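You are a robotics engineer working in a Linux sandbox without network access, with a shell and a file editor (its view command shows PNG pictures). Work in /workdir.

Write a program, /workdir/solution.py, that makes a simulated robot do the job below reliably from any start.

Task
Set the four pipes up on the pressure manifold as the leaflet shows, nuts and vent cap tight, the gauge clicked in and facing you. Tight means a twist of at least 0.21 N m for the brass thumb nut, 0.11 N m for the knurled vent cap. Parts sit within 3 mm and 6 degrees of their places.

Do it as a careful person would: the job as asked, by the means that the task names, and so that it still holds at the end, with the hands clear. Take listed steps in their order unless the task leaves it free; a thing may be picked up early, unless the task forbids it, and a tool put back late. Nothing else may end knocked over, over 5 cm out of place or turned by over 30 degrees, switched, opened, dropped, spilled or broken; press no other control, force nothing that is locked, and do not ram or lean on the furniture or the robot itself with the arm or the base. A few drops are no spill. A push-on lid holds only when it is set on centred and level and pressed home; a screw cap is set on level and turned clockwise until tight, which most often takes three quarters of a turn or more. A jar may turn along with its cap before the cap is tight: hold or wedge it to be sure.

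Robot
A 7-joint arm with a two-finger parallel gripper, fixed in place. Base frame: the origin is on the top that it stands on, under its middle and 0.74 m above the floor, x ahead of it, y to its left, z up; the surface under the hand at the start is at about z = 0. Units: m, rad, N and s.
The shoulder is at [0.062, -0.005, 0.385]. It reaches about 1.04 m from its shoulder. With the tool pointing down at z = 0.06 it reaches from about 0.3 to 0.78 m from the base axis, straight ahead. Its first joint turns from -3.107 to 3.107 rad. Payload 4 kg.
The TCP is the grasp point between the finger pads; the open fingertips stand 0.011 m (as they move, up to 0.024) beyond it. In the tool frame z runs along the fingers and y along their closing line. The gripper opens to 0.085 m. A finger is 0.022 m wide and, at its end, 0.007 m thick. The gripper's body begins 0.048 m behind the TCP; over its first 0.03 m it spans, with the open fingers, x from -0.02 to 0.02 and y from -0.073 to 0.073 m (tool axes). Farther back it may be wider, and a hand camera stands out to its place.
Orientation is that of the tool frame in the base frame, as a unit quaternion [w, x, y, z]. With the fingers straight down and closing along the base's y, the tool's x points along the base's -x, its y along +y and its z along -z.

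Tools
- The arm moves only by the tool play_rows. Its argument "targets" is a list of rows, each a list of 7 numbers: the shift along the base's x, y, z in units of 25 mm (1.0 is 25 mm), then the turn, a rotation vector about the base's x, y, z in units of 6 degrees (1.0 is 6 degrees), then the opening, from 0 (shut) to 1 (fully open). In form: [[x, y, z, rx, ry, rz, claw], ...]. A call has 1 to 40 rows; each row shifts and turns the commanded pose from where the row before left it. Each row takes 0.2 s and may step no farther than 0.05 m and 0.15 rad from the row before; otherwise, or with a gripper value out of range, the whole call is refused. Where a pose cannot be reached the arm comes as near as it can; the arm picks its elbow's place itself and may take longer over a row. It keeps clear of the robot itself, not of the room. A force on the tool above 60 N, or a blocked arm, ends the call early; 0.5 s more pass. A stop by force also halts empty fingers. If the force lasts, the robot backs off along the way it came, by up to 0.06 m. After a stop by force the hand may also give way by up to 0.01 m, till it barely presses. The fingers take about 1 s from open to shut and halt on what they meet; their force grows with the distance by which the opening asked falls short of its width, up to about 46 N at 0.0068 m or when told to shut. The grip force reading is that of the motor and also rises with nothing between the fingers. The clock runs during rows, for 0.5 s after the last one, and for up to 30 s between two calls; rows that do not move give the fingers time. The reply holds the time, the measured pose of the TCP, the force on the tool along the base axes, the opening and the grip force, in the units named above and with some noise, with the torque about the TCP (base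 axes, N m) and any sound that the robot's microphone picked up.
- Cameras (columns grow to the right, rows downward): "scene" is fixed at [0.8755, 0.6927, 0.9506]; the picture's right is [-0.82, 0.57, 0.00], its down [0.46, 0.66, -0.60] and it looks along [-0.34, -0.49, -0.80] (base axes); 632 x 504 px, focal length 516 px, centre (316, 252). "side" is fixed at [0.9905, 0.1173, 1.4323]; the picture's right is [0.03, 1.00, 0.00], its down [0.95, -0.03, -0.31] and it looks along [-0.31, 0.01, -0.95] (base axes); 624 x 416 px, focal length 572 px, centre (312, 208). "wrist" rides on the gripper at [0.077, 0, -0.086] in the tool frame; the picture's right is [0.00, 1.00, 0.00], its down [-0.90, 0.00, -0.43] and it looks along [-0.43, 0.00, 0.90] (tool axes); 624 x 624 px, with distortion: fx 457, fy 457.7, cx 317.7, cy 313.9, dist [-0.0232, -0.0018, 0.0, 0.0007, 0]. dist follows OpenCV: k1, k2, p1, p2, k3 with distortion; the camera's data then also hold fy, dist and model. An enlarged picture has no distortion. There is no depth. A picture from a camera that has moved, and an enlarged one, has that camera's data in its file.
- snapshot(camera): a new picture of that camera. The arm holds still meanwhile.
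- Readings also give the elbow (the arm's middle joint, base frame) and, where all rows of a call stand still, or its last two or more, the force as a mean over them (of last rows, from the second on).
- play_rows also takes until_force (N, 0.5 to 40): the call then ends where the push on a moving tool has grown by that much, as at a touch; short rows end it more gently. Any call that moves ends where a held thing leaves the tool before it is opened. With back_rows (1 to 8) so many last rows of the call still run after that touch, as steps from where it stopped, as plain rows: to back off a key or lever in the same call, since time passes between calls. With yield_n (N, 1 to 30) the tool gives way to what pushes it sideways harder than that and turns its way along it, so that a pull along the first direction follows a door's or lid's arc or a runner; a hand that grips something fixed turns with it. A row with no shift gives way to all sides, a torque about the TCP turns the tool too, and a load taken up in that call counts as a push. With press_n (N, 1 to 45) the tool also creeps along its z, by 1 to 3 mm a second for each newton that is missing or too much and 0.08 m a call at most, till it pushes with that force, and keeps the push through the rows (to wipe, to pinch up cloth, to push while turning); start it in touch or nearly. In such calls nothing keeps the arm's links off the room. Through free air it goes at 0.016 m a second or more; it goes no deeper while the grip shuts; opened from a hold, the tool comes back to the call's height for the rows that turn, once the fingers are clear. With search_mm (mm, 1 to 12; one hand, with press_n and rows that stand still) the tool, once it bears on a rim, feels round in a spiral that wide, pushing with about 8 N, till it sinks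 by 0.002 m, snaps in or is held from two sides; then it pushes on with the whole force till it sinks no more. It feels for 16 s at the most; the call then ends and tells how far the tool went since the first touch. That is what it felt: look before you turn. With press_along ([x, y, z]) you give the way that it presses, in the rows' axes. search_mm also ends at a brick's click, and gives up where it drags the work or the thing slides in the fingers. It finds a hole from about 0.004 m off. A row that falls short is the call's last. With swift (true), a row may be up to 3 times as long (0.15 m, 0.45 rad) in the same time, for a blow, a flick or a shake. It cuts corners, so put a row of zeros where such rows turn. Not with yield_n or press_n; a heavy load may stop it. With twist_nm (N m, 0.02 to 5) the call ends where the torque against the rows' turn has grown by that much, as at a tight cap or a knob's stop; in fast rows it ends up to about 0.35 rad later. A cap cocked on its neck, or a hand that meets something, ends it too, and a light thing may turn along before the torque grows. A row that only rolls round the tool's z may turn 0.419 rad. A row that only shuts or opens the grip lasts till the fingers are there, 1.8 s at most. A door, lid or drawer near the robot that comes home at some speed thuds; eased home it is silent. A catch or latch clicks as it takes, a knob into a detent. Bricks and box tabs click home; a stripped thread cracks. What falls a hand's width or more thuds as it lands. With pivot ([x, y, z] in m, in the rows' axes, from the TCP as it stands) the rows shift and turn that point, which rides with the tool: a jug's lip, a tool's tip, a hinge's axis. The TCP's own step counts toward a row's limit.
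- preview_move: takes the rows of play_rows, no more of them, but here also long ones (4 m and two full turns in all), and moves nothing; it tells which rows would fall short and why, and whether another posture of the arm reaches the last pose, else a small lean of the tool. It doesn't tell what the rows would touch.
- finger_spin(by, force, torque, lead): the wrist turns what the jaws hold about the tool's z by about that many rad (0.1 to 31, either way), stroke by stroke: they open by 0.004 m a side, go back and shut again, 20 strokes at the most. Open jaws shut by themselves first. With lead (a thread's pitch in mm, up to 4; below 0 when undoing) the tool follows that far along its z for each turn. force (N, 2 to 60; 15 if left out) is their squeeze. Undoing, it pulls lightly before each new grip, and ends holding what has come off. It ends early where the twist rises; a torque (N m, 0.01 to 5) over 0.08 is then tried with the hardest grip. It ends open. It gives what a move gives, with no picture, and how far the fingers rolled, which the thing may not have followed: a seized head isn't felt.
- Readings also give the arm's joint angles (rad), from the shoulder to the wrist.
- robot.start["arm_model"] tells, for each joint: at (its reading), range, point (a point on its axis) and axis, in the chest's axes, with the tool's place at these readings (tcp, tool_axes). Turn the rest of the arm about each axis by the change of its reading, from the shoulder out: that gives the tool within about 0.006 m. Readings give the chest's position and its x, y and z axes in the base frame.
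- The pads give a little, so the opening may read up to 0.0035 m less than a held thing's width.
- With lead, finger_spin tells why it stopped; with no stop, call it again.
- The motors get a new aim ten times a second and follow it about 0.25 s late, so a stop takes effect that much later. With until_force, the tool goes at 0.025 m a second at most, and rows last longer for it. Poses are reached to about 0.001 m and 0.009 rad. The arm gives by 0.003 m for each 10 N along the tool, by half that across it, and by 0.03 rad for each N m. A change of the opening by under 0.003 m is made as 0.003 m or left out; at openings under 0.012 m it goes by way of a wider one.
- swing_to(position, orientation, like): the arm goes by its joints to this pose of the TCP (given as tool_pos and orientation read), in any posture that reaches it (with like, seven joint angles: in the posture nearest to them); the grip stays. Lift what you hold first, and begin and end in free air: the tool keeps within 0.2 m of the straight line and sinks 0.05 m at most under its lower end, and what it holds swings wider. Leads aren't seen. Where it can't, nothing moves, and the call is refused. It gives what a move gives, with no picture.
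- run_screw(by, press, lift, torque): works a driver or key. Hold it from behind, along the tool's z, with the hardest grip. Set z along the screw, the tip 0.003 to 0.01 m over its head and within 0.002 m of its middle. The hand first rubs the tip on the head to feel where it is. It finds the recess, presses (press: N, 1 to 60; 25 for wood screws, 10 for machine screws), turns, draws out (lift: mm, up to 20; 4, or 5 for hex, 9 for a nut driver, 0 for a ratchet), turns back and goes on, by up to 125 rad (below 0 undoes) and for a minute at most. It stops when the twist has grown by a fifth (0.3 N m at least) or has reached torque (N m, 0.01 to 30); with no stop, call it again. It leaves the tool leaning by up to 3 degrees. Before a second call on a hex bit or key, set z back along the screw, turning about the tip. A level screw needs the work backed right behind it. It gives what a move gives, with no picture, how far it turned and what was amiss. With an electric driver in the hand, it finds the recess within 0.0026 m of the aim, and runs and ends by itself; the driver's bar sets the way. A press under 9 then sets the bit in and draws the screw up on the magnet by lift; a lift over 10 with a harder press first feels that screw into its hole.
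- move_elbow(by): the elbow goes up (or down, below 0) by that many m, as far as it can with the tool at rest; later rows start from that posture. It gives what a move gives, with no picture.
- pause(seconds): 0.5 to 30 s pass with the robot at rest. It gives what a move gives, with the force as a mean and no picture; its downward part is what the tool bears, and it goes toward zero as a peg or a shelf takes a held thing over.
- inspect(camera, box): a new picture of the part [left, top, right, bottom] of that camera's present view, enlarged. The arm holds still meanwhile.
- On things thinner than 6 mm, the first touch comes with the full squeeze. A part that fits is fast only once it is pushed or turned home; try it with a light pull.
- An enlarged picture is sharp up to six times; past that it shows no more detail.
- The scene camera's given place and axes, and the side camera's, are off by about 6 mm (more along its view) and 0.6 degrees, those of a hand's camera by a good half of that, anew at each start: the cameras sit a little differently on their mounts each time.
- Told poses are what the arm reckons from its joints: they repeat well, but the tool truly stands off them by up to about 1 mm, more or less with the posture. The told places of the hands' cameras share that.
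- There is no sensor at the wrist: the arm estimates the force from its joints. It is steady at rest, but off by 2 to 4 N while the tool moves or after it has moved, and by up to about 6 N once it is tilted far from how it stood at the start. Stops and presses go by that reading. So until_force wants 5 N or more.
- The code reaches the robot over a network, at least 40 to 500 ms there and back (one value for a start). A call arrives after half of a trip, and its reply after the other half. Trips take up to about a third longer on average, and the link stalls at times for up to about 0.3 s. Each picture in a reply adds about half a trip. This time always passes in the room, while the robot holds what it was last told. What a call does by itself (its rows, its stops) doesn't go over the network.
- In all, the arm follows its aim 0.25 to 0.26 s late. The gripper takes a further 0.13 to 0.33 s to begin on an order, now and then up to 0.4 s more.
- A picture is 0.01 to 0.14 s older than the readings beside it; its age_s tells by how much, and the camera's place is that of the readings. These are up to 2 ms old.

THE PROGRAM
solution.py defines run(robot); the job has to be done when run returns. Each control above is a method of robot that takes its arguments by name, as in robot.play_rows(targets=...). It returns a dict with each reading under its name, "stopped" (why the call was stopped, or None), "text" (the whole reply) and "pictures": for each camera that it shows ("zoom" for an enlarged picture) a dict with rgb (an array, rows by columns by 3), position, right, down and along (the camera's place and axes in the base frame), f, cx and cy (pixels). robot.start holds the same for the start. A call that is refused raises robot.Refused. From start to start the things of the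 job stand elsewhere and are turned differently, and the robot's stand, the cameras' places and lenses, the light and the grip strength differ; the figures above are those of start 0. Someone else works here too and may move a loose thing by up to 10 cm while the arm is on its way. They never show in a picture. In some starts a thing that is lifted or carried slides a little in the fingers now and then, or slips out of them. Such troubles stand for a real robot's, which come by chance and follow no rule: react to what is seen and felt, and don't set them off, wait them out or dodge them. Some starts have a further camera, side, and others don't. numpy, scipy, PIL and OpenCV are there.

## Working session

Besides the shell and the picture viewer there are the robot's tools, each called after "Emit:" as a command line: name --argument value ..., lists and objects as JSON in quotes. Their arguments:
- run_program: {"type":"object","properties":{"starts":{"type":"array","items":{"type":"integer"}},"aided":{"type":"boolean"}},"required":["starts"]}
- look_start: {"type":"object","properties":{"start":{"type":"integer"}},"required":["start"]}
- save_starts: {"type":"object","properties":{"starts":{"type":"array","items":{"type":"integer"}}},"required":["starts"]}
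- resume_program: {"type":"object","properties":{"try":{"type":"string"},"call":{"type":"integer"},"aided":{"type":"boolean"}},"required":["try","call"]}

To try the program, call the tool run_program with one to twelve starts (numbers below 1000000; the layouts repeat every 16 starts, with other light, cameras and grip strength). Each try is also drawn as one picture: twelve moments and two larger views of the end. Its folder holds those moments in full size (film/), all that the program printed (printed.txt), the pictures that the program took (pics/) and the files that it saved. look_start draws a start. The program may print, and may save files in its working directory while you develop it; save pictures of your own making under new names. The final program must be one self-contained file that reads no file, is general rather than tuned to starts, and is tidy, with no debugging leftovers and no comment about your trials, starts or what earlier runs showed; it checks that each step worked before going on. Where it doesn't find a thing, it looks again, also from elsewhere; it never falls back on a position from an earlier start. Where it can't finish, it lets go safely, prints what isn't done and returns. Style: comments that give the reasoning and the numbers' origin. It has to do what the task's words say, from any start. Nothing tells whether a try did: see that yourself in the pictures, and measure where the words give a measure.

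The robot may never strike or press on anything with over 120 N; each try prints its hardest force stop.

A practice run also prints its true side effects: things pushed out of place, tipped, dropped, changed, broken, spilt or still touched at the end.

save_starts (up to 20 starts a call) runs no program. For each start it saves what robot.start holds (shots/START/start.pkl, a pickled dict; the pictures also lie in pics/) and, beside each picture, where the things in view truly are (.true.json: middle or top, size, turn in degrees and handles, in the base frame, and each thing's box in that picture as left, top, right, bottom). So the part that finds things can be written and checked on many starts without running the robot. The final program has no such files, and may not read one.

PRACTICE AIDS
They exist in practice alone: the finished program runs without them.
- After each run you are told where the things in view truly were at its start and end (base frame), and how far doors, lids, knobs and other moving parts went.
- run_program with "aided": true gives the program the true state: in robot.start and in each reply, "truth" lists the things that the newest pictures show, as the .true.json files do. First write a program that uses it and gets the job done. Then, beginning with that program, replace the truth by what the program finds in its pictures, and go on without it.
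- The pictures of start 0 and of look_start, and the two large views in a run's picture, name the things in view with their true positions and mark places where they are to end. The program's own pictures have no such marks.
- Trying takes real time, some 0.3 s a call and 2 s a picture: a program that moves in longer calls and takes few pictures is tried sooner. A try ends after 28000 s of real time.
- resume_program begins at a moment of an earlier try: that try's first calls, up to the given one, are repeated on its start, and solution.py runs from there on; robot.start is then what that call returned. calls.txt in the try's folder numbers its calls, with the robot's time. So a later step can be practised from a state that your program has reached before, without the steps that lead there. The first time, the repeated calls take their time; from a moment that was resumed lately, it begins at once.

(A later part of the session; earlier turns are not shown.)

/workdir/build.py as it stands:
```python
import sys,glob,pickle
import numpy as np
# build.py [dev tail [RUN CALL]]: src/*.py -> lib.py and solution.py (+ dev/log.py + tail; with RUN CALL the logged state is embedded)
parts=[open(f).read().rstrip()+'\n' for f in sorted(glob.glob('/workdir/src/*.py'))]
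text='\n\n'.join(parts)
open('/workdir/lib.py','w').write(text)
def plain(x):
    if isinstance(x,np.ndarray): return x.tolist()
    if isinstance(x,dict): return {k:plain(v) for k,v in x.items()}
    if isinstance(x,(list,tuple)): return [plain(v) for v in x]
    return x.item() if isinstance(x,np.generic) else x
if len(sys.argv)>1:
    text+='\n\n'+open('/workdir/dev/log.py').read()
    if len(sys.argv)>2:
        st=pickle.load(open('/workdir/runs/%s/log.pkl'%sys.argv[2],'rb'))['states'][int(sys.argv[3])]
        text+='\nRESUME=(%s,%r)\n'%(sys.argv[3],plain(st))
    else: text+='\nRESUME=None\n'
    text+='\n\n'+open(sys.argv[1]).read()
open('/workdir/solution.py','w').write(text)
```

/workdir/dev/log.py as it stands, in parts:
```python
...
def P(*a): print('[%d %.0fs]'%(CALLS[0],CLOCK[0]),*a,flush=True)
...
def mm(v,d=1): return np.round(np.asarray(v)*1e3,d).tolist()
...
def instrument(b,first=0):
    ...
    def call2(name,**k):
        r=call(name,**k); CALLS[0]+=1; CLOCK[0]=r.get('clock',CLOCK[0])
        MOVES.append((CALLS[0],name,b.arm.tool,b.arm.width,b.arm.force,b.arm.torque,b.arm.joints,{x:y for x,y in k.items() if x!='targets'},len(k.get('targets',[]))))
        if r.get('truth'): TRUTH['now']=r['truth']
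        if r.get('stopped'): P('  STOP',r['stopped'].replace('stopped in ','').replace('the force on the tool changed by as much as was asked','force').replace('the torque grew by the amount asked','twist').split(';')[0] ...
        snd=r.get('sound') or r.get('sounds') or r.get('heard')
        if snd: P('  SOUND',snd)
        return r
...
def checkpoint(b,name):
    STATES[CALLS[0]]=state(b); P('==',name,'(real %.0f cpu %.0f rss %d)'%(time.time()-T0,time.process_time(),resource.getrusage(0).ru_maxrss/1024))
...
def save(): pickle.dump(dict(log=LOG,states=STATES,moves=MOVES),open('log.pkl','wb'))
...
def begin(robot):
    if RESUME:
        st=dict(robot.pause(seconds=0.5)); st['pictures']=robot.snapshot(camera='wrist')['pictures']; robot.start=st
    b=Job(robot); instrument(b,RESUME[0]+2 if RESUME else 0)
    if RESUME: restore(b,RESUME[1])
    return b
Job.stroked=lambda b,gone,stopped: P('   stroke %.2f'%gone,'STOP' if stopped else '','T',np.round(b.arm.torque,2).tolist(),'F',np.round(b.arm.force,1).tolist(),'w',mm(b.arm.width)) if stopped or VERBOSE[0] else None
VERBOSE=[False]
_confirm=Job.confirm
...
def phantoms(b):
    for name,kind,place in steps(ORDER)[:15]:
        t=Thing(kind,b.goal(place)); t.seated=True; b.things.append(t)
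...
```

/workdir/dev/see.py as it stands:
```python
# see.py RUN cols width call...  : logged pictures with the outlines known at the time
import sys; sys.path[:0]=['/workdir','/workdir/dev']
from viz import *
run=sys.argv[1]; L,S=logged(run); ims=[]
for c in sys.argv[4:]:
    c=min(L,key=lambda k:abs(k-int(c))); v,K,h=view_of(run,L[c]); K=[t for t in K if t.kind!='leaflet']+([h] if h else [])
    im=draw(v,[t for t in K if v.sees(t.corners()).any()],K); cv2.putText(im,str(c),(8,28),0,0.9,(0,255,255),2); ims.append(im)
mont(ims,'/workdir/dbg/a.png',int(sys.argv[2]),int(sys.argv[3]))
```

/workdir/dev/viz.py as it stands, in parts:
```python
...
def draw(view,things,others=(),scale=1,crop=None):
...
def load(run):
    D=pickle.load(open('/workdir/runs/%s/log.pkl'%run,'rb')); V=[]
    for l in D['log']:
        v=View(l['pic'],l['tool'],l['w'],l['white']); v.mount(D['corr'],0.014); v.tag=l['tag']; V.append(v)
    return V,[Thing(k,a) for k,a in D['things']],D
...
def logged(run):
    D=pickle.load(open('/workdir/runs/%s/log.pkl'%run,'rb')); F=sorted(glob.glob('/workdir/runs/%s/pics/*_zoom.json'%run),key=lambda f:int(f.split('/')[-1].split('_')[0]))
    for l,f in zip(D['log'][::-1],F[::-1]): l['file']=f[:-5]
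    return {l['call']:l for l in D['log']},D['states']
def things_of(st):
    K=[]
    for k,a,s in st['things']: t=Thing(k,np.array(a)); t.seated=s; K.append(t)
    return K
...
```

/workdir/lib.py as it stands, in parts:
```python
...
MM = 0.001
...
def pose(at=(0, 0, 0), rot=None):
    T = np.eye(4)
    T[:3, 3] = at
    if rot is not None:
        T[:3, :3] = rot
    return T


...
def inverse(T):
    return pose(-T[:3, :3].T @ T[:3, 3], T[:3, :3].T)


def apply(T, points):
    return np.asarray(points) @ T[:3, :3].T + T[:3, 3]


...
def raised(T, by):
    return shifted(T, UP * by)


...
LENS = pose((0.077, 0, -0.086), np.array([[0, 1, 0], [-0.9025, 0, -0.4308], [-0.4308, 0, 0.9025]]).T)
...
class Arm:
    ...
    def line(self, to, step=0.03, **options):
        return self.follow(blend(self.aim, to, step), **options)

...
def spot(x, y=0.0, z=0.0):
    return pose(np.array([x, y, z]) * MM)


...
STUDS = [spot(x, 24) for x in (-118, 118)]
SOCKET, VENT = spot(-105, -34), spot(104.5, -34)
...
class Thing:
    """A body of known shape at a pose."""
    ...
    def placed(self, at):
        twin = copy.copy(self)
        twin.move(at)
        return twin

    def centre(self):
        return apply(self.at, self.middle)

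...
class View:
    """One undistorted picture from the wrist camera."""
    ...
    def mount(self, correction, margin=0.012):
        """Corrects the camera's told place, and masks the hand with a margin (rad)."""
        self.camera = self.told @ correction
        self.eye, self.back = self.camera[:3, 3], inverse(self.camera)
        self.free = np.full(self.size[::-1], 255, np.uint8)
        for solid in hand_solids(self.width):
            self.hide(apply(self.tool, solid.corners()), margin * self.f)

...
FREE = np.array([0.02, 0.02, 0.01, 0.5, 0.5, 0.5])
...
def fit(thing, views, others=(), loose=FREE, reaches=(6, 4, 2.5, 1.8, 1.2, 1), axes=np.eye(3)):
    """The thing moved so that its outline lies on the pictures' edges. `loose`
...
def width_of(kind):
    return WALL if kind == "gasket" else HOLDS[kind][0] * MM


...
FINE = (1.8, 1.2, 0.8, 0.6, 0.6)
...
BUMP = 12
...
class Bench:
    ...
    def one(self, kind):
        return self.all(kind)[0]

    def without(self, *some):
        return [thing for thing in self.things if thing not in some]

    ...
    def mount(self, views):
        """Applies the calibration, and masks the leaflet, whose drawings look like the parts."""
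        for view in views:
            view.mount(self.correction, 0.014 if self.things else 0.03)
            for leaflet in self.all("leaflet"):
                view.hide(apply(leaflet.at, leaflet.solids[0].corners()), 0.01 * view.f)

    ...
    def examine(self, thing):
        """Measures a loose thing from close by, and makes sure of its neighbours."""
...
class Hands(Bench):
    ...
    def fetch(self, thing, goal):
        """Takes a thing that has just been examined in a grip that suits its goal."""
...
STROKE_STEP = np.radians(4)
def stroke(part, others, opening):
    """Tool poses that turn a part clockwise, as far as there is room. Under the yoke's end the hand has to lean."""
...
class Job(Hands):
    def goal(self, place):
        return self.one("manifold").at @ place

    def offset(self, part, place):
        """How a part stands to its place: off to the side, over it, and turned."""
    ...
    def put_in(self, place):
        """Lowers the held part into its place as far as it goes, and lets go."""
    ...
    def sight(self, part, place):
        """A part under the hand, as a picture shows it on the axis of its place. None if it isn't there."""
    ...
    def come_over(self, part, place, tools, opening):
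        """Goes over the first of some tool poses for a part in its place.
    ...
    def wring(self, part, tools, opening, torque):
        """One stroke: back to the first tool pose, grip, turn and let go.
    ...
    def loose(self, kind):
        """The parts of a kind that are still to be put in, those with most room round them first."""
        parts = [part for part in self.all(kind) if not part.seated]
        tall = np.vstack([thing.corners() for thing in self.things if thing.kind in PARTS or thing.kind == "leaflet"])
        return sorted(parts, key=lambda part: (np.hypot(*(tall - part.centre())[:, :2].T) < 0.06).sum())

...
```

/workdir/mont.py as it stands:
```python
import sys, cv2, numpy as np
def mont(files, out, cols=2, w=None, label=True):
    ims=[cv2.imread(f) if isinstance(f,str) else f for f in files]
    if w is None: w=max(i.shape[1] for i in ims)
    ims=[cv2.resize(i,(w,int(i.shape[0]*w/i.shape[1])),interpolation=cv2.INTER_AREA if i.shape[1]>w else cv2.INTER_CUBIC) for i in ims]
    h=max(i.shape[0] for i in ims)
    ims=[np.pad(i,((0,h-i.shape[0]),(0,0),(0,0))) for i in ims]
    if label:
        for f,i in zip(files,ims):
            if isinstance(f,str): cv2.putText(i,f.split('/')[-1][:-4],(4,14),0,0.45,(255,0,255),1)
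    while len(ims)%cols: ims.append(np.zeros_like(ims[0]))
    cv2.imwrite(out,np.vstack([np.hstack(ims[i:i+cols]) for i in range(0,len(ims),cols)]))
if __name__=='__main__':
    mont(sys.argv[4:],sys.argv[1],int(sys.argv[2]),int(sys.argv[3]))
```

Emit:
resume_program --try "027_start0" --call 113 --aided true

```text
start 0: the program ran to its end; ended at 594 s after 240 calls; force stops 0; side effects: none; picture: runs/034_start0/film.png
truly, at the start (base frame, m): pressure manifold middle [0.507, 0.24, 0.077], turned 90.0 degrees; flat gasket middle [0.605, 0.015, 0.022], turned 90.0 degrees; blue test pipe middle [0.41, -0.096, 0.053], turned 16.0 degrees; brass stopper middle [0.648, -0.236, 0.02], turned 160.0 degrees; flat gasket middle [0.535, 0.015, 0.022], turned 90.0 degrees; green test pipe middle [0.429, -0.226, 0.045], turned 55.0 degrees; brass stopper middle [0.535, -0.06, 0.028], turned 90.0 degrees; flat gasket middle [0.465, 0.015, 0.022], turned 90.0 degrees; black test pipe middle [0.514, -0.256, 0.045], turned 76.0 degrees; brass stopper middle [0.473, -0.11, 0.028], turned 39.0 degrees; flat gasket middle [0.395, 0.015, 0.022], turned 90.0 degrees; yellow test pipe middle [0.289, -0.096, 0.015], turned 92.0 degrees; brass stopper middle [0.616, 0.118, 0.02], turned -135.0 degrees; clamp yoke middle [0.526, 0.494, 0.025], turned -178.0 degrees; brass thumb nut middle [0.534, 0.412, 0.008], turned -18.0 degrees; brass thumb nut middle [0.53, 0.545, 0.016], turned -176.0 degrees
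truly, at the end (base frame, m): pressure manifold middle [0.507, 0.239, 0.077], turned 90.0 degrees; flat gasket middle [0.605, 0.015, 0.022], turned 90.0 degrees; blue test pipe middle [0.41, -0.096, 0.053], turned 16.0 degrees; brass stopper middle [0.648, -0.236, 0.02], turned 160.0 degrees; flat gasket middle [0.535, 0.015, 0.022], turned 90.0 degrees; green test pipe middle [0.429, -0.226, 0.045], turned 55.0 degrees; brass stopper middle [0.535, -0.06, 0.028], turned 90.0 degrees; flat gasket middle [0.465, 0.015, 0.022], turned 90.0 degrees; black test pipe middle [0.514, -0.256, 0.045], turned 76.0 degrees; brass stopper middle [0.473, -0.11, 0.028], turned 39.0 degrees; flat gasket middle [0.395, 0.015, 0.022], turned 90.0 degrees; yellow test pipe middle [0.289, -0.096, 0.015], turned 92.0 degrees; brass stopper middle [0.616, 0.118, 0.02], turned -135.0 degrees; clamp yoke middle [0.526, 0.494, 0.025], turned -178.0 degrees; brass thumb nut middle [0.534, 0.412, 0.008], turned -18.0 degrees; brass thumb nut middle [0.53, 0.545, 0.016], turned -176.0 degrees
7747324627439))
[234 406s]    stroke 1.39  T [0.01, 0.36, 0.02] F [1.3, 4.3, 0.5] w 27.6
[238 414s]   STOP row 7: twist F [0.5, 2.7, -1.0]
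[238 414s]    stroke 0.43 STOP T [-0.21, 0.38, 0.04] F [0.5, 2.7, -1.0] w 27.2
[242 420s]   STOP row 3: twist F [-1.6, 1.0, -1.7]
[242 420s]    stroke 0.18 STOP T [-0.14, -0.07, -0.12] F [-1.6, 1.0, -1.7] w 27.6
[247 427s]   STOP row 3: twist F [0.6, 2.6, -0.5]
[247 427s]    stroke 0.10 STOP T [-0.12, 0.22, -0.1] F [0.6, 2.6, -0.5] w 27.2
[253 437s]   track manifold [-0.1, -0.1] 0.0 sup 0.57
[254 437s] cap ([1.5, -0.8], np.float64(0.6734109293538812))
[254 437s] == cap done (real 581 cpu 5 rss 171)
[262 446s] examined gauge [395.0, 602.3, 17.4] tilt 90.1 
[262 446s]   plan gauge lean 15 gap 7.0 > lean 15 station [598.0, 267.0, 10.0] tilt 90
[277 470s]   in hand gauge w 48.1 moved [0.3, 0.1, -0.6] [0.0, 0.1, -0.0] sup 0.62
[282 483s]   in hand gauge w 48.1 moved [-0.4, 0.3, 0.5] [0.0, -0.1, 0.0] sup 0.60
[296 497s] examined gauge [616.5, 236.3, 9.6] tilt 90.0 
[296 497s]   plan gauge lean 45 gap 7.0 > lean 45 station [423.0, 586.0, 12.0] tilt 0
[307 520s]   in hand gauge w 48.1 moved [-0.7, 0.1, -0.1] [0.1, -1.1, -0.1] sup 0.69
[311 532s]   in hand gauge w 48.1 moved [0.2, 0.1, 0.0] [-0.0, 0.9, 0.0] sup 0.97
[326 548s] examined gauge [422.9, 585.3, 48.0] tilt 0.4 
[326 548s]   plan gauge lean 0 gap 7.0 > lean 0 goal
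[338 564s]   in hand gauge w 47.7 moved [-0.1, 0.1, 0.0] [0.2, 0.4, -0.0] sup 0.71
[343 575s]   in hand gauge w 47.7 moved [-0.5, -0.2, -0.2] [0.1, 0.1, 0.0] sup 0.74
[344 575s]   track manifold [0.3, 0.6] 0.09 sup 0.68
[345 576s] == gauge over (real 750 cpu 13 rss 183)
[346 581s]   STOP row 20: force F [1.1, 0.2, 1.2]
[346 581s] gauge down dz 2.0 dxy [0.2, 0.0] F [1.1, 0.2, 1.2] T [0.0, 0.13, 0.07] w 47.7 []
[347 583s]   STOP row 6: force F [1.3, 0.3, 1.3]
[347 583s] gauge down dz 2.0 dxy [0.5, 0.0] F [1.3, 0.3, 1.3] T [0.0, 0.14, 0.05] w 47.7 []
[348 585s]   STOP row 9: force F [1.3, 0.6, -0.3]
[348 585s] gauge down dz 2.0 dxy [0.5, 0.1] F [1.3, 0.6, -0.3] T [-0.02, 0.12, 0.01] w 47.7 []
[349 588s]   STOP row 11: force F [1.2, 0.8, 0.1]
[349 588s] gauge down dz 1.9 dxy [0.6, 0.2] F [1.2, 0.8, 0.1] T [-0.04, 0.07, 0.01] w 47.7 []
[350 591s]   STOP row 12: force F [1.9, 2.1, -3.0]
[350 591s]   SOUND snap
[350 591s] gauge down dz 0.5 dxy [0.5, 0.4] F [1.9, 2.1, -3.0] T [-0.13, 0.04, 0.01] w 47.7 []
[350 591s] == gauge down (real 770 cpu 13 rss 183)
[353 594s] gauge ([0.2, 0.6], np.float64(0.6170613702974872))
```

```bash
cd /workdir
head -42 runs/034_start0/printed.txt | cut -c1-130; python3 dev/see.py 034_start0 4 390 158 182 205 229 254 343 344 353; grep -o '"sound[^,]*' -r /dev/null; python3 - <<'E'
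import pickle,numpy as np
D=pickle.load(open('/workdir/runs/034_start0/log.pkl','rb'))
print([l['call'] for l in D['log']], list(D['states']))
E
```

```text
[124 161s] examined cap [540.0, 598.9, 18.2] tilt 0.1 
[124 161s]   plan cap lean 15 gap 7.0 > lean 15 goal
[134 177s]   in hand cap w 27.2 moved [-0.6, 0.5, 0.5] [0.0, 0.7, 0.0] sup 0.65
[139 189s]   in hand cap w 27.2 moved [0.8, 0.2, -0.6] [0.0, -0.7, 0.0] sup 0.68
[140 189s]   track manifold [-0.5, 0.0] -0.01 sup 0.68
[145 196s]   STOP row 8: force F [1.0, 0.4, 0.1]
[147 199s] == cap on (real 213 cpu 3 rss 169)
[147 199s] rows 21 165.0
[151 209s]   track manifold [-0.0, -0.8] -0.16 sup 0.59
[152 209s] cap ([1.0, 2.1], np.float64(0.6199975688256667))
[157 221s]    stroke 1.40  T [-0.12, 0.1, 0.04] F [-1.2, 5.9, -0.2] w 27.6
[161 232s]    stroke 1.40  T [-0.01, 0.25, -0.01] F [-0.7, 6.1, -0.8] w 27.2
[165 242s]    stroke 1.40  T [0.21, 0.25, 0.07] F [0.3, 5.3, -0.4] w 27.9
[170 255s]    stroke 1.40  T [-0.32, 0.17, -0.02] F [0.5, 5.8, 0.8] w 27.6
[176 267s]   track manifold [-0.2, 0.2] 0.01 sup 0.56
[177 267s] cap ([1.2, 1.3], np.float64(0.6759355053043384))
[181 279s]    stroke 1.39  T [0.25, 0.23, 0.08] F [-0.7, 3.6, -0.8] w 27.2
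[186 291s]    stroke 1.40  T [-0.14, 0.17, 0.01] F [-0.9, 6.1, -0.3] w 27.9
[191 304s]    stroke 1.39  T [0.03, 0.23, 0.05] F [-1.0, 5.9, -0.5] w 27.6
[196 320s]    stroke 1.39  T [0.2, 0.19, -0.02] F [-1.2, 4.9, -0.6] w 27.2
[202 332s]   track manifold [-0.0, 0.0] 0.01 sup 0.54
[203 332s] cap ([1.4, 0.4], np.float64(0.7071161000668459))
[208 344s]    stroke 1.40  T [-0.12, 0.28, -0.06] F [0.1, 5.3, 0.0] w 27.9
[212 357s]    stroke 1.39  T [-0.09, 0.14, -0.08] F [-0.3, 4.5, 0.7] w 27.6
[216 368s]    stroke 1.40  T [0.26, 0.27, -0.06] F [-0.2, 4.1, -0.2] w 27.2
[221 380s]    stroke 1.40  T [-0.28, 0.05, -0.04] F [-0.2, 7.6, 0.9] w 27.9
[228 394s]   track manifold [0.2, -0.1] -0.01 sup 0.55
[229 394s] cap ([1.5, -0.5], np.float64(0.6737747324627439))
[234 406s]    stroke 1.39  T [0.01, 0.36, 0.02] F [1.3, 4.3, 0.5] w 27.6
[238 414s]   STOP row 7: twist F [0.5, 2.7, -1.0]
[238 414s]    stroke 0.43 STOP T [-0.21, 0.38, 0.04] F [0.5, 2.7, -1.0] w 27.2
[242 420s]   STOP row 3: twist F [-1.6, 1.0, -1.7]
[242 420s]    stroke 0.18 STOP T [-0.14, -0.07, -0.12] F [-1.6, 1.0, -1.7] w 27.6
[247 427s]   STOP row 3: twist F [0.6, 2.6, -0.5]
[247 427s]    stroke 0.10 STOP T [-0.12, 0.22, -0.1] F [0.6, 2.6, -0.5] w 27.2
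[253 437s]   track manifold [-0.1, -0.1] 0.0 sup 0.57
[254 437s] cap ([1.5, -0.8], np.float64(0.6734109293538812))
[254 437s] == cap done (real 581 cpu 5 rss 171)
[262 446s] examined gauge [395.0, 602.3, 17.4] tilt 90.1 
[262 446s]   plan gauge lean 15 gap 7.0 > lean 15 station [598.0, 267.0, 10.0] tilt 90
[277 470s]   in hand gauge w 48.1 moved [0.3, 0.1, -0.6] [0.0, 0.1, -0.0] sup 0.62
[282 483s]   in hand gauge w 48.1 moved [-0.4, 0.3, 0.5] [0.0, -0.1, 0.0] sup 0.60
[119, 120, 123, 124, 128, 134, 139, 140, 151, 152, 176, 177, 202, 203, 228, 229, 253, 254, 257, 258, 261, 262, 267, 277, 282, 291, 292, 295, 296, 300, 307, 311, 312, 313, 320, 321, 325, 326, 330, 338, 343, 344, 353] [147, 254, 345, 350]
```

View /workdir/dbg/a.png

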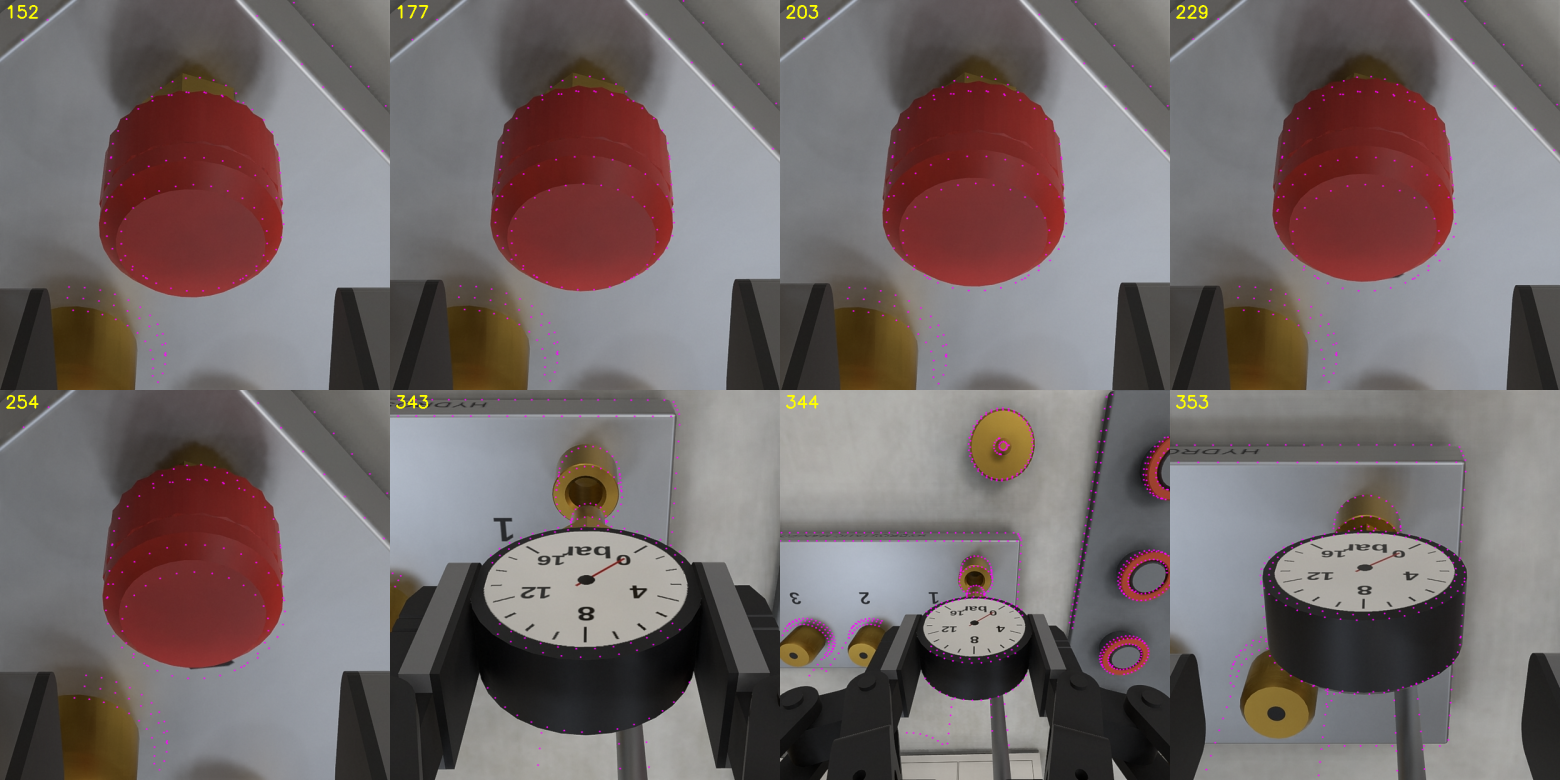

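```bash
cd /workdir && ls runs/019_start0/pics runs/019_start0/film; tail -16 runs/019_start0/calls.txt; sed -n '/^def run/,$p' runs/019_start0/solution.py | head -30; python3 - <<'E'
import cv2,glob
from mont import mont
ims=[cv2.imread(f) for f in sorted(glob.glob('/workdir/runs/019_start0/pics/*.png'))]
mont(ims,'/workdir/dbg/a.png',4,390)
E
```

```text
runs/019_start0/film:
00_0s.png
01_17s.png
02_43s.png
03_66s.png
04_85s.png
05_110s.png
06_131s.png
07_165s.png
08_197s.png
09_329s.png
10_524s.png
11_624s.png

runs/019_start0/pics:
186_wrist.json
186_wrist.png
189_zoom.json
189_zoom.png
197_wrist.json
197_wrist.png
198_zoom.json
198_zoom.png
146 524.0 s inspect
147 585.0 s finger_spin
148 585.1 s inspect
149 586.0 s play_rows
150 586.1 s snapshot
151 587.0 s play_rows
152 603.3 s finger_spin
153 603.4 s inspect
154 616.4 s finger_spin
155 617.4 s play_rows
156 617.5 s preview_move
157 617.6 s preview_move
158 617.7 s preview_move
159 623.2 s play_rows
160 623.3 s snapshot
161 623.5 s inspect
def run(robot):
    x=Y(robot); D=np.radians
    def s(t): print(t,x.st['clock'],np.round(x.p*1e3,1),x.st['grip_width'],'F',x.st['force'],x.st['wrist_torque'],(x.st['stopped'] or ''))
    def z(tag,d=0.03,h=0.05): x.zoomat(x.p-[0,0,d],h,tag=tag)
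    x.r.start['pictures'].setdefault('wrist',x.call('snapshot',camera='wrist')['pictures']['wrist'])
    x.move([0.4829,0.1213,0.168])
    r=x.call('finger_spin',by=31,force=15,torque=0.3,lead=1.25); s('spin'); x.extra(); print(r.keys()); z('spun'); x.sync(); x.g=x.st['grip_width']/0.085
    r=x.call('finger_spin',by=2,force=40,torque=0.3,lead=1.25); s('spin'); x.extra(); x.sync()
    H=0.24
    x.move([*x.cp[:2],H]); 
    print(x.call('preview_move',targets=[[4,0,0,0,0,0,1],[16,0,0,0,0,0,1]])['text'])
    print(x.call('preview_move',targets=[[0,0,0,0,0,50,1]])['text'])
    r=x.call('preview_move',targets=[[1,0,0,0,0,0,1]]); print(r)
    x.move([0.55,0.5,H],down(D(40))); x.call('snapshot',camera='wrist'); x.zoomat([0.55,0.58,0.02],0.1,tag='cap')
```

View /workdir/dbg/a.png

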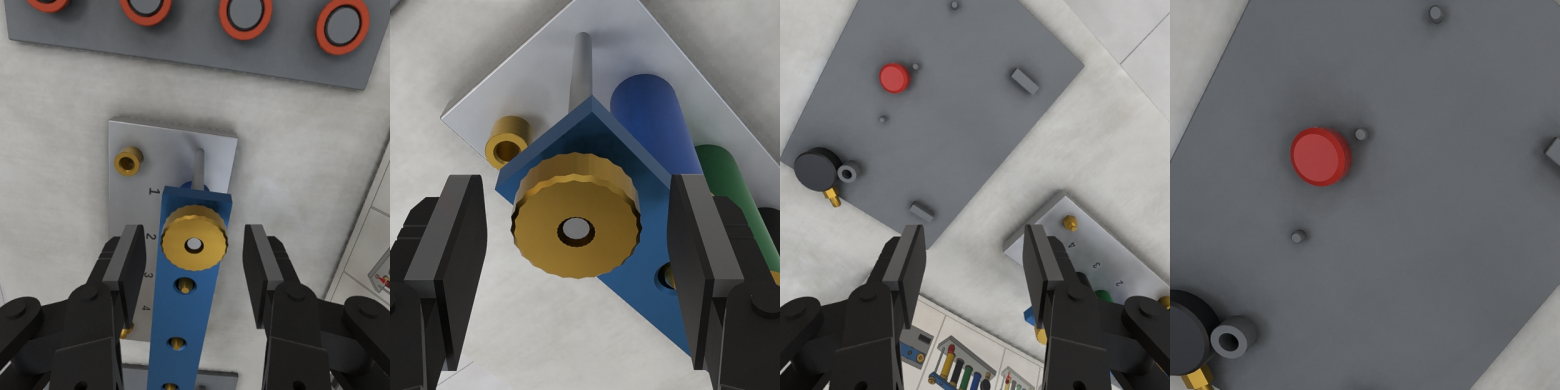

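```bash
cd /workdir && cat > /tmp/m19.py <<'E'
import sys; sys.path[:0]=['/workdir','/workdir/dev']
from viz import *
L,S=logged('027_start0'); corr=S[113]['corr']; K=things_of(S[113]); M=[k for k in K if k.kind=='manifold'][0]
V=[]
for n in ('186_wrist','189_zoom','197_wrist'):
    f='/workdir/runs/019_start0/pics/'+n; p=json.load(open(f+'.json')); p['rgb']=np.array(Image.open(f+'.png').convert('RGB'))
    if 'dist' in p: p['rgb']=cv2.undistort(p['rgb'],np.array([[p['f'],0,p['cx']-.5],[0,p['f'],p['cy']-.5],[0,0,1]]),np.array(p['dist']))
    cam=pose(p['position'],Rotation.from_matrix(np.c_[p['right'],p['down'],p['along']]).as_matrix())
    v=View(p,cam@inverse(LENS),0.044,V[0].white if V else None); v.mount(corr,0.014); V.append(v)
for z in (125,128,131):
    y=fit(Thing('yoke',M.at@spot(0,24,z)),V,(),FREE,(4,2.5)+FINE)
    print('yoke ends',np.round(apply(inverse(M.at)@y.at,np.array([[-118,0,10],[118,0,10]])*MM)*1e3,1).tolist(),y.support)
for z in (134,137,140):
    n=fit(Thing('nut',M.at@spot(-118,24,z)),V[:2],(),FREE,(4,2.5)+FINE); print('nut',np.round((inverse(M.at)@n.at)[:3,3]*1e3,1),n.support)
mont([draw(v,[y,n],[y,n]) for v in V],'/workdir/dbg/a.png',3,520)
E
python3 /tmp/m19.py; python3 - <<'E'
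import pickle,numpy as np
D=pickle.load(open('/workdir/runs/033_start0/log.pkl','rb'))
print([(round(m[5][2],2)) for m in D['moves'] if 820<m[0]<944 and 'twist_nm' in m[7]])
E
```

```text
yoke ends [[-117.6, 23.8, 134.9], [118.4, 25.2, 133.5]] 0.5502576925171964
yoke ends [[-117.6, 23.8, 134.9], [118.4, 25.2, 133.5]] 0.5495188967133038
yoke ends [[-117.6, 23.8, 134.9], [118.4, 25.2, 133.6]] 0.5500889791160686
nut [-117.9   24.6  138.9] 0.8696043731930918
nut [-117.9   24.6  138.9] 0.8695076190800535
nut [-117.9   24.6  138.9] 0.8694279320606174
[np.float64(0.03), np.float64(-0.01), np.float64(-0.01), np.float64(0.02), np.float64(0.07), np.float64(0.01), np.float64(0.04), np.float64(0.05), np.float64(-0.05), np.float64(-0.01), np.float64(-0.02), np.float64(0.06), np.float64(0.04), np.float64(0.02), np.float64(0.07), np.float64(0.04), np.float64(0.04), np.float64(0.04), np.float64(0.03), np.float64(-0.02), np.float64(-0.06), np.float64(0.09), np.float64(0.07), np.float64(0.07), np.float64(-0.04), np.float64(0.03)]
```

View /workdir/dbg/a.png

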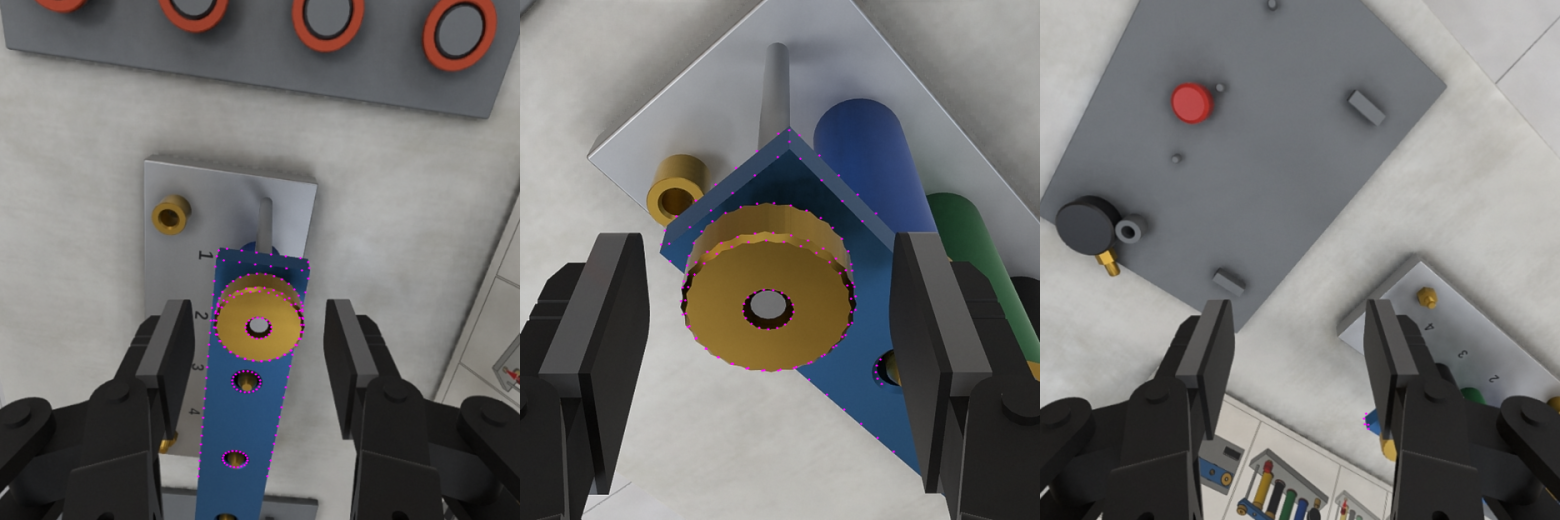

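```bash
cd /workdir
cat > dev/t_torque.py <<'E'
def curve(b,part,place,free,levels,rows):
    arm=b.arm; op=width_of(part.kind)+0.009
    tools=stroke(part.placed(b.goal(place)),b.without(part),op)
    def height():
        nonlocal tools
        tools=b.come_over(part,place,tools,op); s=b.sight(part,place); P('height',s and (mm(b.offset(s,place)[:2]),mm(apply(inverse(b.goal(place)),s.centre())[:2]))); 
        arm.line(raised(tools[0],0.022)); arm.line(tools[0],0.004,until_force=BUMP)
    total=[0]; out=[]
    def stroked(s,gone,stopped): total[0]+=gone; out.append('%.2f%s'%(gone,'*' if stopped else ''))
    Job.stroked=stroked
    height()
    while total[0]<free-0.2:
        b.wring(part,tools[:int((free-total[0])/STROKE_STEP)+1:2],op,0.2)
    P('free',total[0],out); 
    for level in levels:
        out.clear(); st=0
        for k in range(5):
            t=b.wring(part,tools[:rows],op,level); st=st+1 if t is not None and t<0.25 else 0
            if st>=2: break
        P('level',level,'total %.2f'%total[0],out)
    arm.line(raised(arm.aim,0.04),0.008); height(); arm.line(raised(arm.aim,0.04),0.008)
def run(robot):
    b=begin(robot); arm=b.arm; QUIET[0]=True
    try:
        nut=b.loose('nut')[0]; place=STUDS[0]@spot(0,0,138)
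        b.examine(nut); b.fetch(nut,raised(b.goal(place),0.0085)); b.put_in(place); checkpoint(b,'nut on')
        curve(b,nut,place,30,(0.1,0.15,0.2,0.25,0.3,0.35,0.45),30); nut.seated=True
        phantoms(b)
        cap=b.one('cap'); place=VENT@spot(0,0,30)
        b.examine(cap); b.fetch(cap,raised(b.goal(place),0.003)); b.put_in(place); checkpoint(b,'cap on')
        curve(b,cap,place,7,(0.07,0.1,0.14,0.18,0.25),30)
    except Trouble as e: P('TROUBLE',e)
    finally: save()
E
sed -i "s|if r.get('stopped'): P|if r.get('stopped') and not (QUIET[0] and 'torque grew' in r['stopped']): P|; s|^VERBOSE=\[False\]|VERBOSE=[False]; QUIET=[False]|; s|if snd: P('  SOUND',snd)|if snd: P('  SOUND',[(k,v) for k,v in r.items() if v is snd])|" dev/log.py
python3 build.py dev/t_torque.py 027_start0 113
```

```text
(no output)
```

Emit:
resume_program --try "027_start0" --call 113 --aided true

```text
start 0: the program ran to its end; ended at 776 s after 322 calls; force stops 0; side effects: none; picture: runs/035_start0/film.png
truly, at the start (base frame, m): pressure manifold middle [0.507, 0.24, 0.077], turned 90.0 degrees; flat gasket middle [0.605, 0.015, 0.022], turned 90.0 degrees; blue test pipe middle [0.41, -0.096, 0.053], turned 16.0 degrees; brass stopper middle [0.648, -0.236, 0.02], turned 160.0 degrees; flat gasket middle [0.535, 0.015, 0.022], turned 90.0 degrees; green test pipe middle [0.429, -0.226, 0.045], turned 55.0 degrees; brass stopper middle [0.535, -0.06, 0.028], turned 90.0 degrees; flat gasket middle [0.465, 0.015, 0.022], turned 90.0 degrees; black test pipe middle [0.514, -0.256, 0.045], turned 76.0 degrees; brass stopper middle [0.473, -0.11, 0.028], turned 39.0 degrees; flat gasket middle [0.395, 0.015, 0.022], turned 90.0 degrees; yellow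 test pipe middle [0.289, -0.096, 0.015], turned 92.0 degrees; brass stopper middle [0.616, 0.118, 0.02], turned -135.0 degrees; clamp yoke middle [0.526, 0.494, 0.025], turned -178.0 degrees; brass thumb nut middle [0.534, 0.412, 0.008], turned -18.0 degrees; brass thumb nut middle [0.53, 0.545, 0.016], turned -176.0 degrees
truly, at the end (base frame, m): pressure manifold middle [0.507, 0.239, 0.077], turned 90.0 degrees; flat gasket middle [0.605, 0.015, 0.022], turned 90.0 degrees; blue test pipe middle [0.41, -0.096, 0.053], turned 16.0 degrees; brass stopper middle [0.648, -0.236, 0.02], turned 160.0 degrees; flat gasket middle [0.535, 0.015, 0.022], turned 90.0 degrees; green test pipe middle [0.429, -0.226, 0.045], turned 55.0 degrees; brass stopper middle [0.535, -0.06, 0.028], turned 90.0 degrees; flat gasket middle [0.465, 0.015, 0.022], turned 90.0 degrees; black test pipe middle [0.514, -0.256, 0.045], turned 76.0 degrees; brass stopper middle [0.473, -0.11, 0.028], turned 39.0 degrees; flat gasket middle [0.395, 0.015, 0.022], turned 90.0 degrees; yellow test pipe middle [0.289, -0.096, 0.015], turned 92.0 degrees; brass stopper middle [0.616, 0.118, 0.02], turned -135.0 degrees; clamp yoke middle [0.526, 0.494, 0.025], turned -178.0 degrees; brass thumb nut middle [0.483, 0.122, 0.147], turned -84.0 degrees; brass thumb nut middle [0.53, 0.545, 0.016], turned -176.0 degrees
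[125 161s] examined nut [533.9, 411.8, 7.4] tilt 1.1 err [-0.1, -0.2, -0.6] tilt 0
[125 161s]   plan nut lean 1 gap 7.0 > lean 0 goal
[135 178s]   in hand nut w 29.3 moved [-0.1, 0.1, -0.1] [-0.0, -0.3, -0.0] sup 0.80
[139 185s]   in hand nut w 29.3 moved [0.1, 0.2, -0.6] [0.0, -0.3, 0.0] sup 0.80
[140 185s]   track manifold [0.4, 0.1] -0.01 sup 0.75
[148 196s] == nut on (real 62 cpu 3 rss 168)
[152 202s]   track manifold [0.2, 0.2] 0.02 sup 0.60
[153 202s] height ([0.4, 6.9], [-0.4, -0.2])
[203 366s] free 29.875784753611278 ['1.25*', '3.49', '3.49', '3.49', '3.50', '3.50', '3.48', '3.49', '3.49', '0.70']
[223 415s] level 0.1 total 35.02 ['0.36*', '2.02', '0.55*', '2.03*', '0.19*']
[239 446s] level 0.15 total 37.46 ['2.03', '0.35*', '0.03*', '0.03*']
[247 456s] level 0.2 total 37.50 ['0.03*', '0.02*']
[255 466s] level 0.25 total 37.59 ['0.03*', '0.05*']
[265 478s] level 0.3 total 37.83 ['0.11*', '0.12*']
[274 489s] level 0.35 total 38.09 ['0.13*', '0.13*']
[282 500s] level 0.45 total 38.39 ['0.16*', '0.14*']
[286 503s]   track manifold [-0.0, 0.4] 0.0 sup 0.59
[287 503s] height ([0.3, -0.2], [-0.2, -0.1])
[299 520s] examined cap [540.0, 599.0, 17.7] tilt 0.1 
[299 520s]   plan cap lean 15 gap 7.0 > lean 15 goal
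[310 536s]   in hand cap w 27.6 moved [0.0, 0.0, 0.0] [0.0, 0.0, 0.0] sup 0.30
[315 547s]   in hand cap w 27.6 moved [0.9, 0.3, -0.2] [0.0, 0.0, 0.0] sup 0.72
[316 547s]   track manifold [-0.2, -0.9] -0.0 sup 0.74
[324 559s] == cap on (real 559 cpu 6 rss 174)
[328 569s]   track manifold [-0.5, -0.5] -0.0 sup 0.52
[329 569s] height ([0.9, 2.2], [0.9, -0.4])
[353 616s] free 6.9876478914906714 ['1.40', '1.40', '1.39', '1.40', '1.39']
[375 670s] level 0.07 total 12.65 ['0.97*', '0.57*', '1.40', '1.39', '1.33*']
[396 720s] level 0.1 total 17.86 ['1.40', '1.40', '1.40', '0.29*', '0.73*']
[408 740s] level 0.14 total 18.90 ['0.98*', '0.01*', '0.04*']
[417 751s] level 0.18 total 18.99 ['0.06*', '0.03*']
[425 761s] level 0.25 total 19.14 ['0.06*', '0.09*']
[431 771s]   track manifold [0.3, -0.0] -0.01 sup 0.50
[432 771s] height ([1.5, -0.9], [1.4, -0.8])
```

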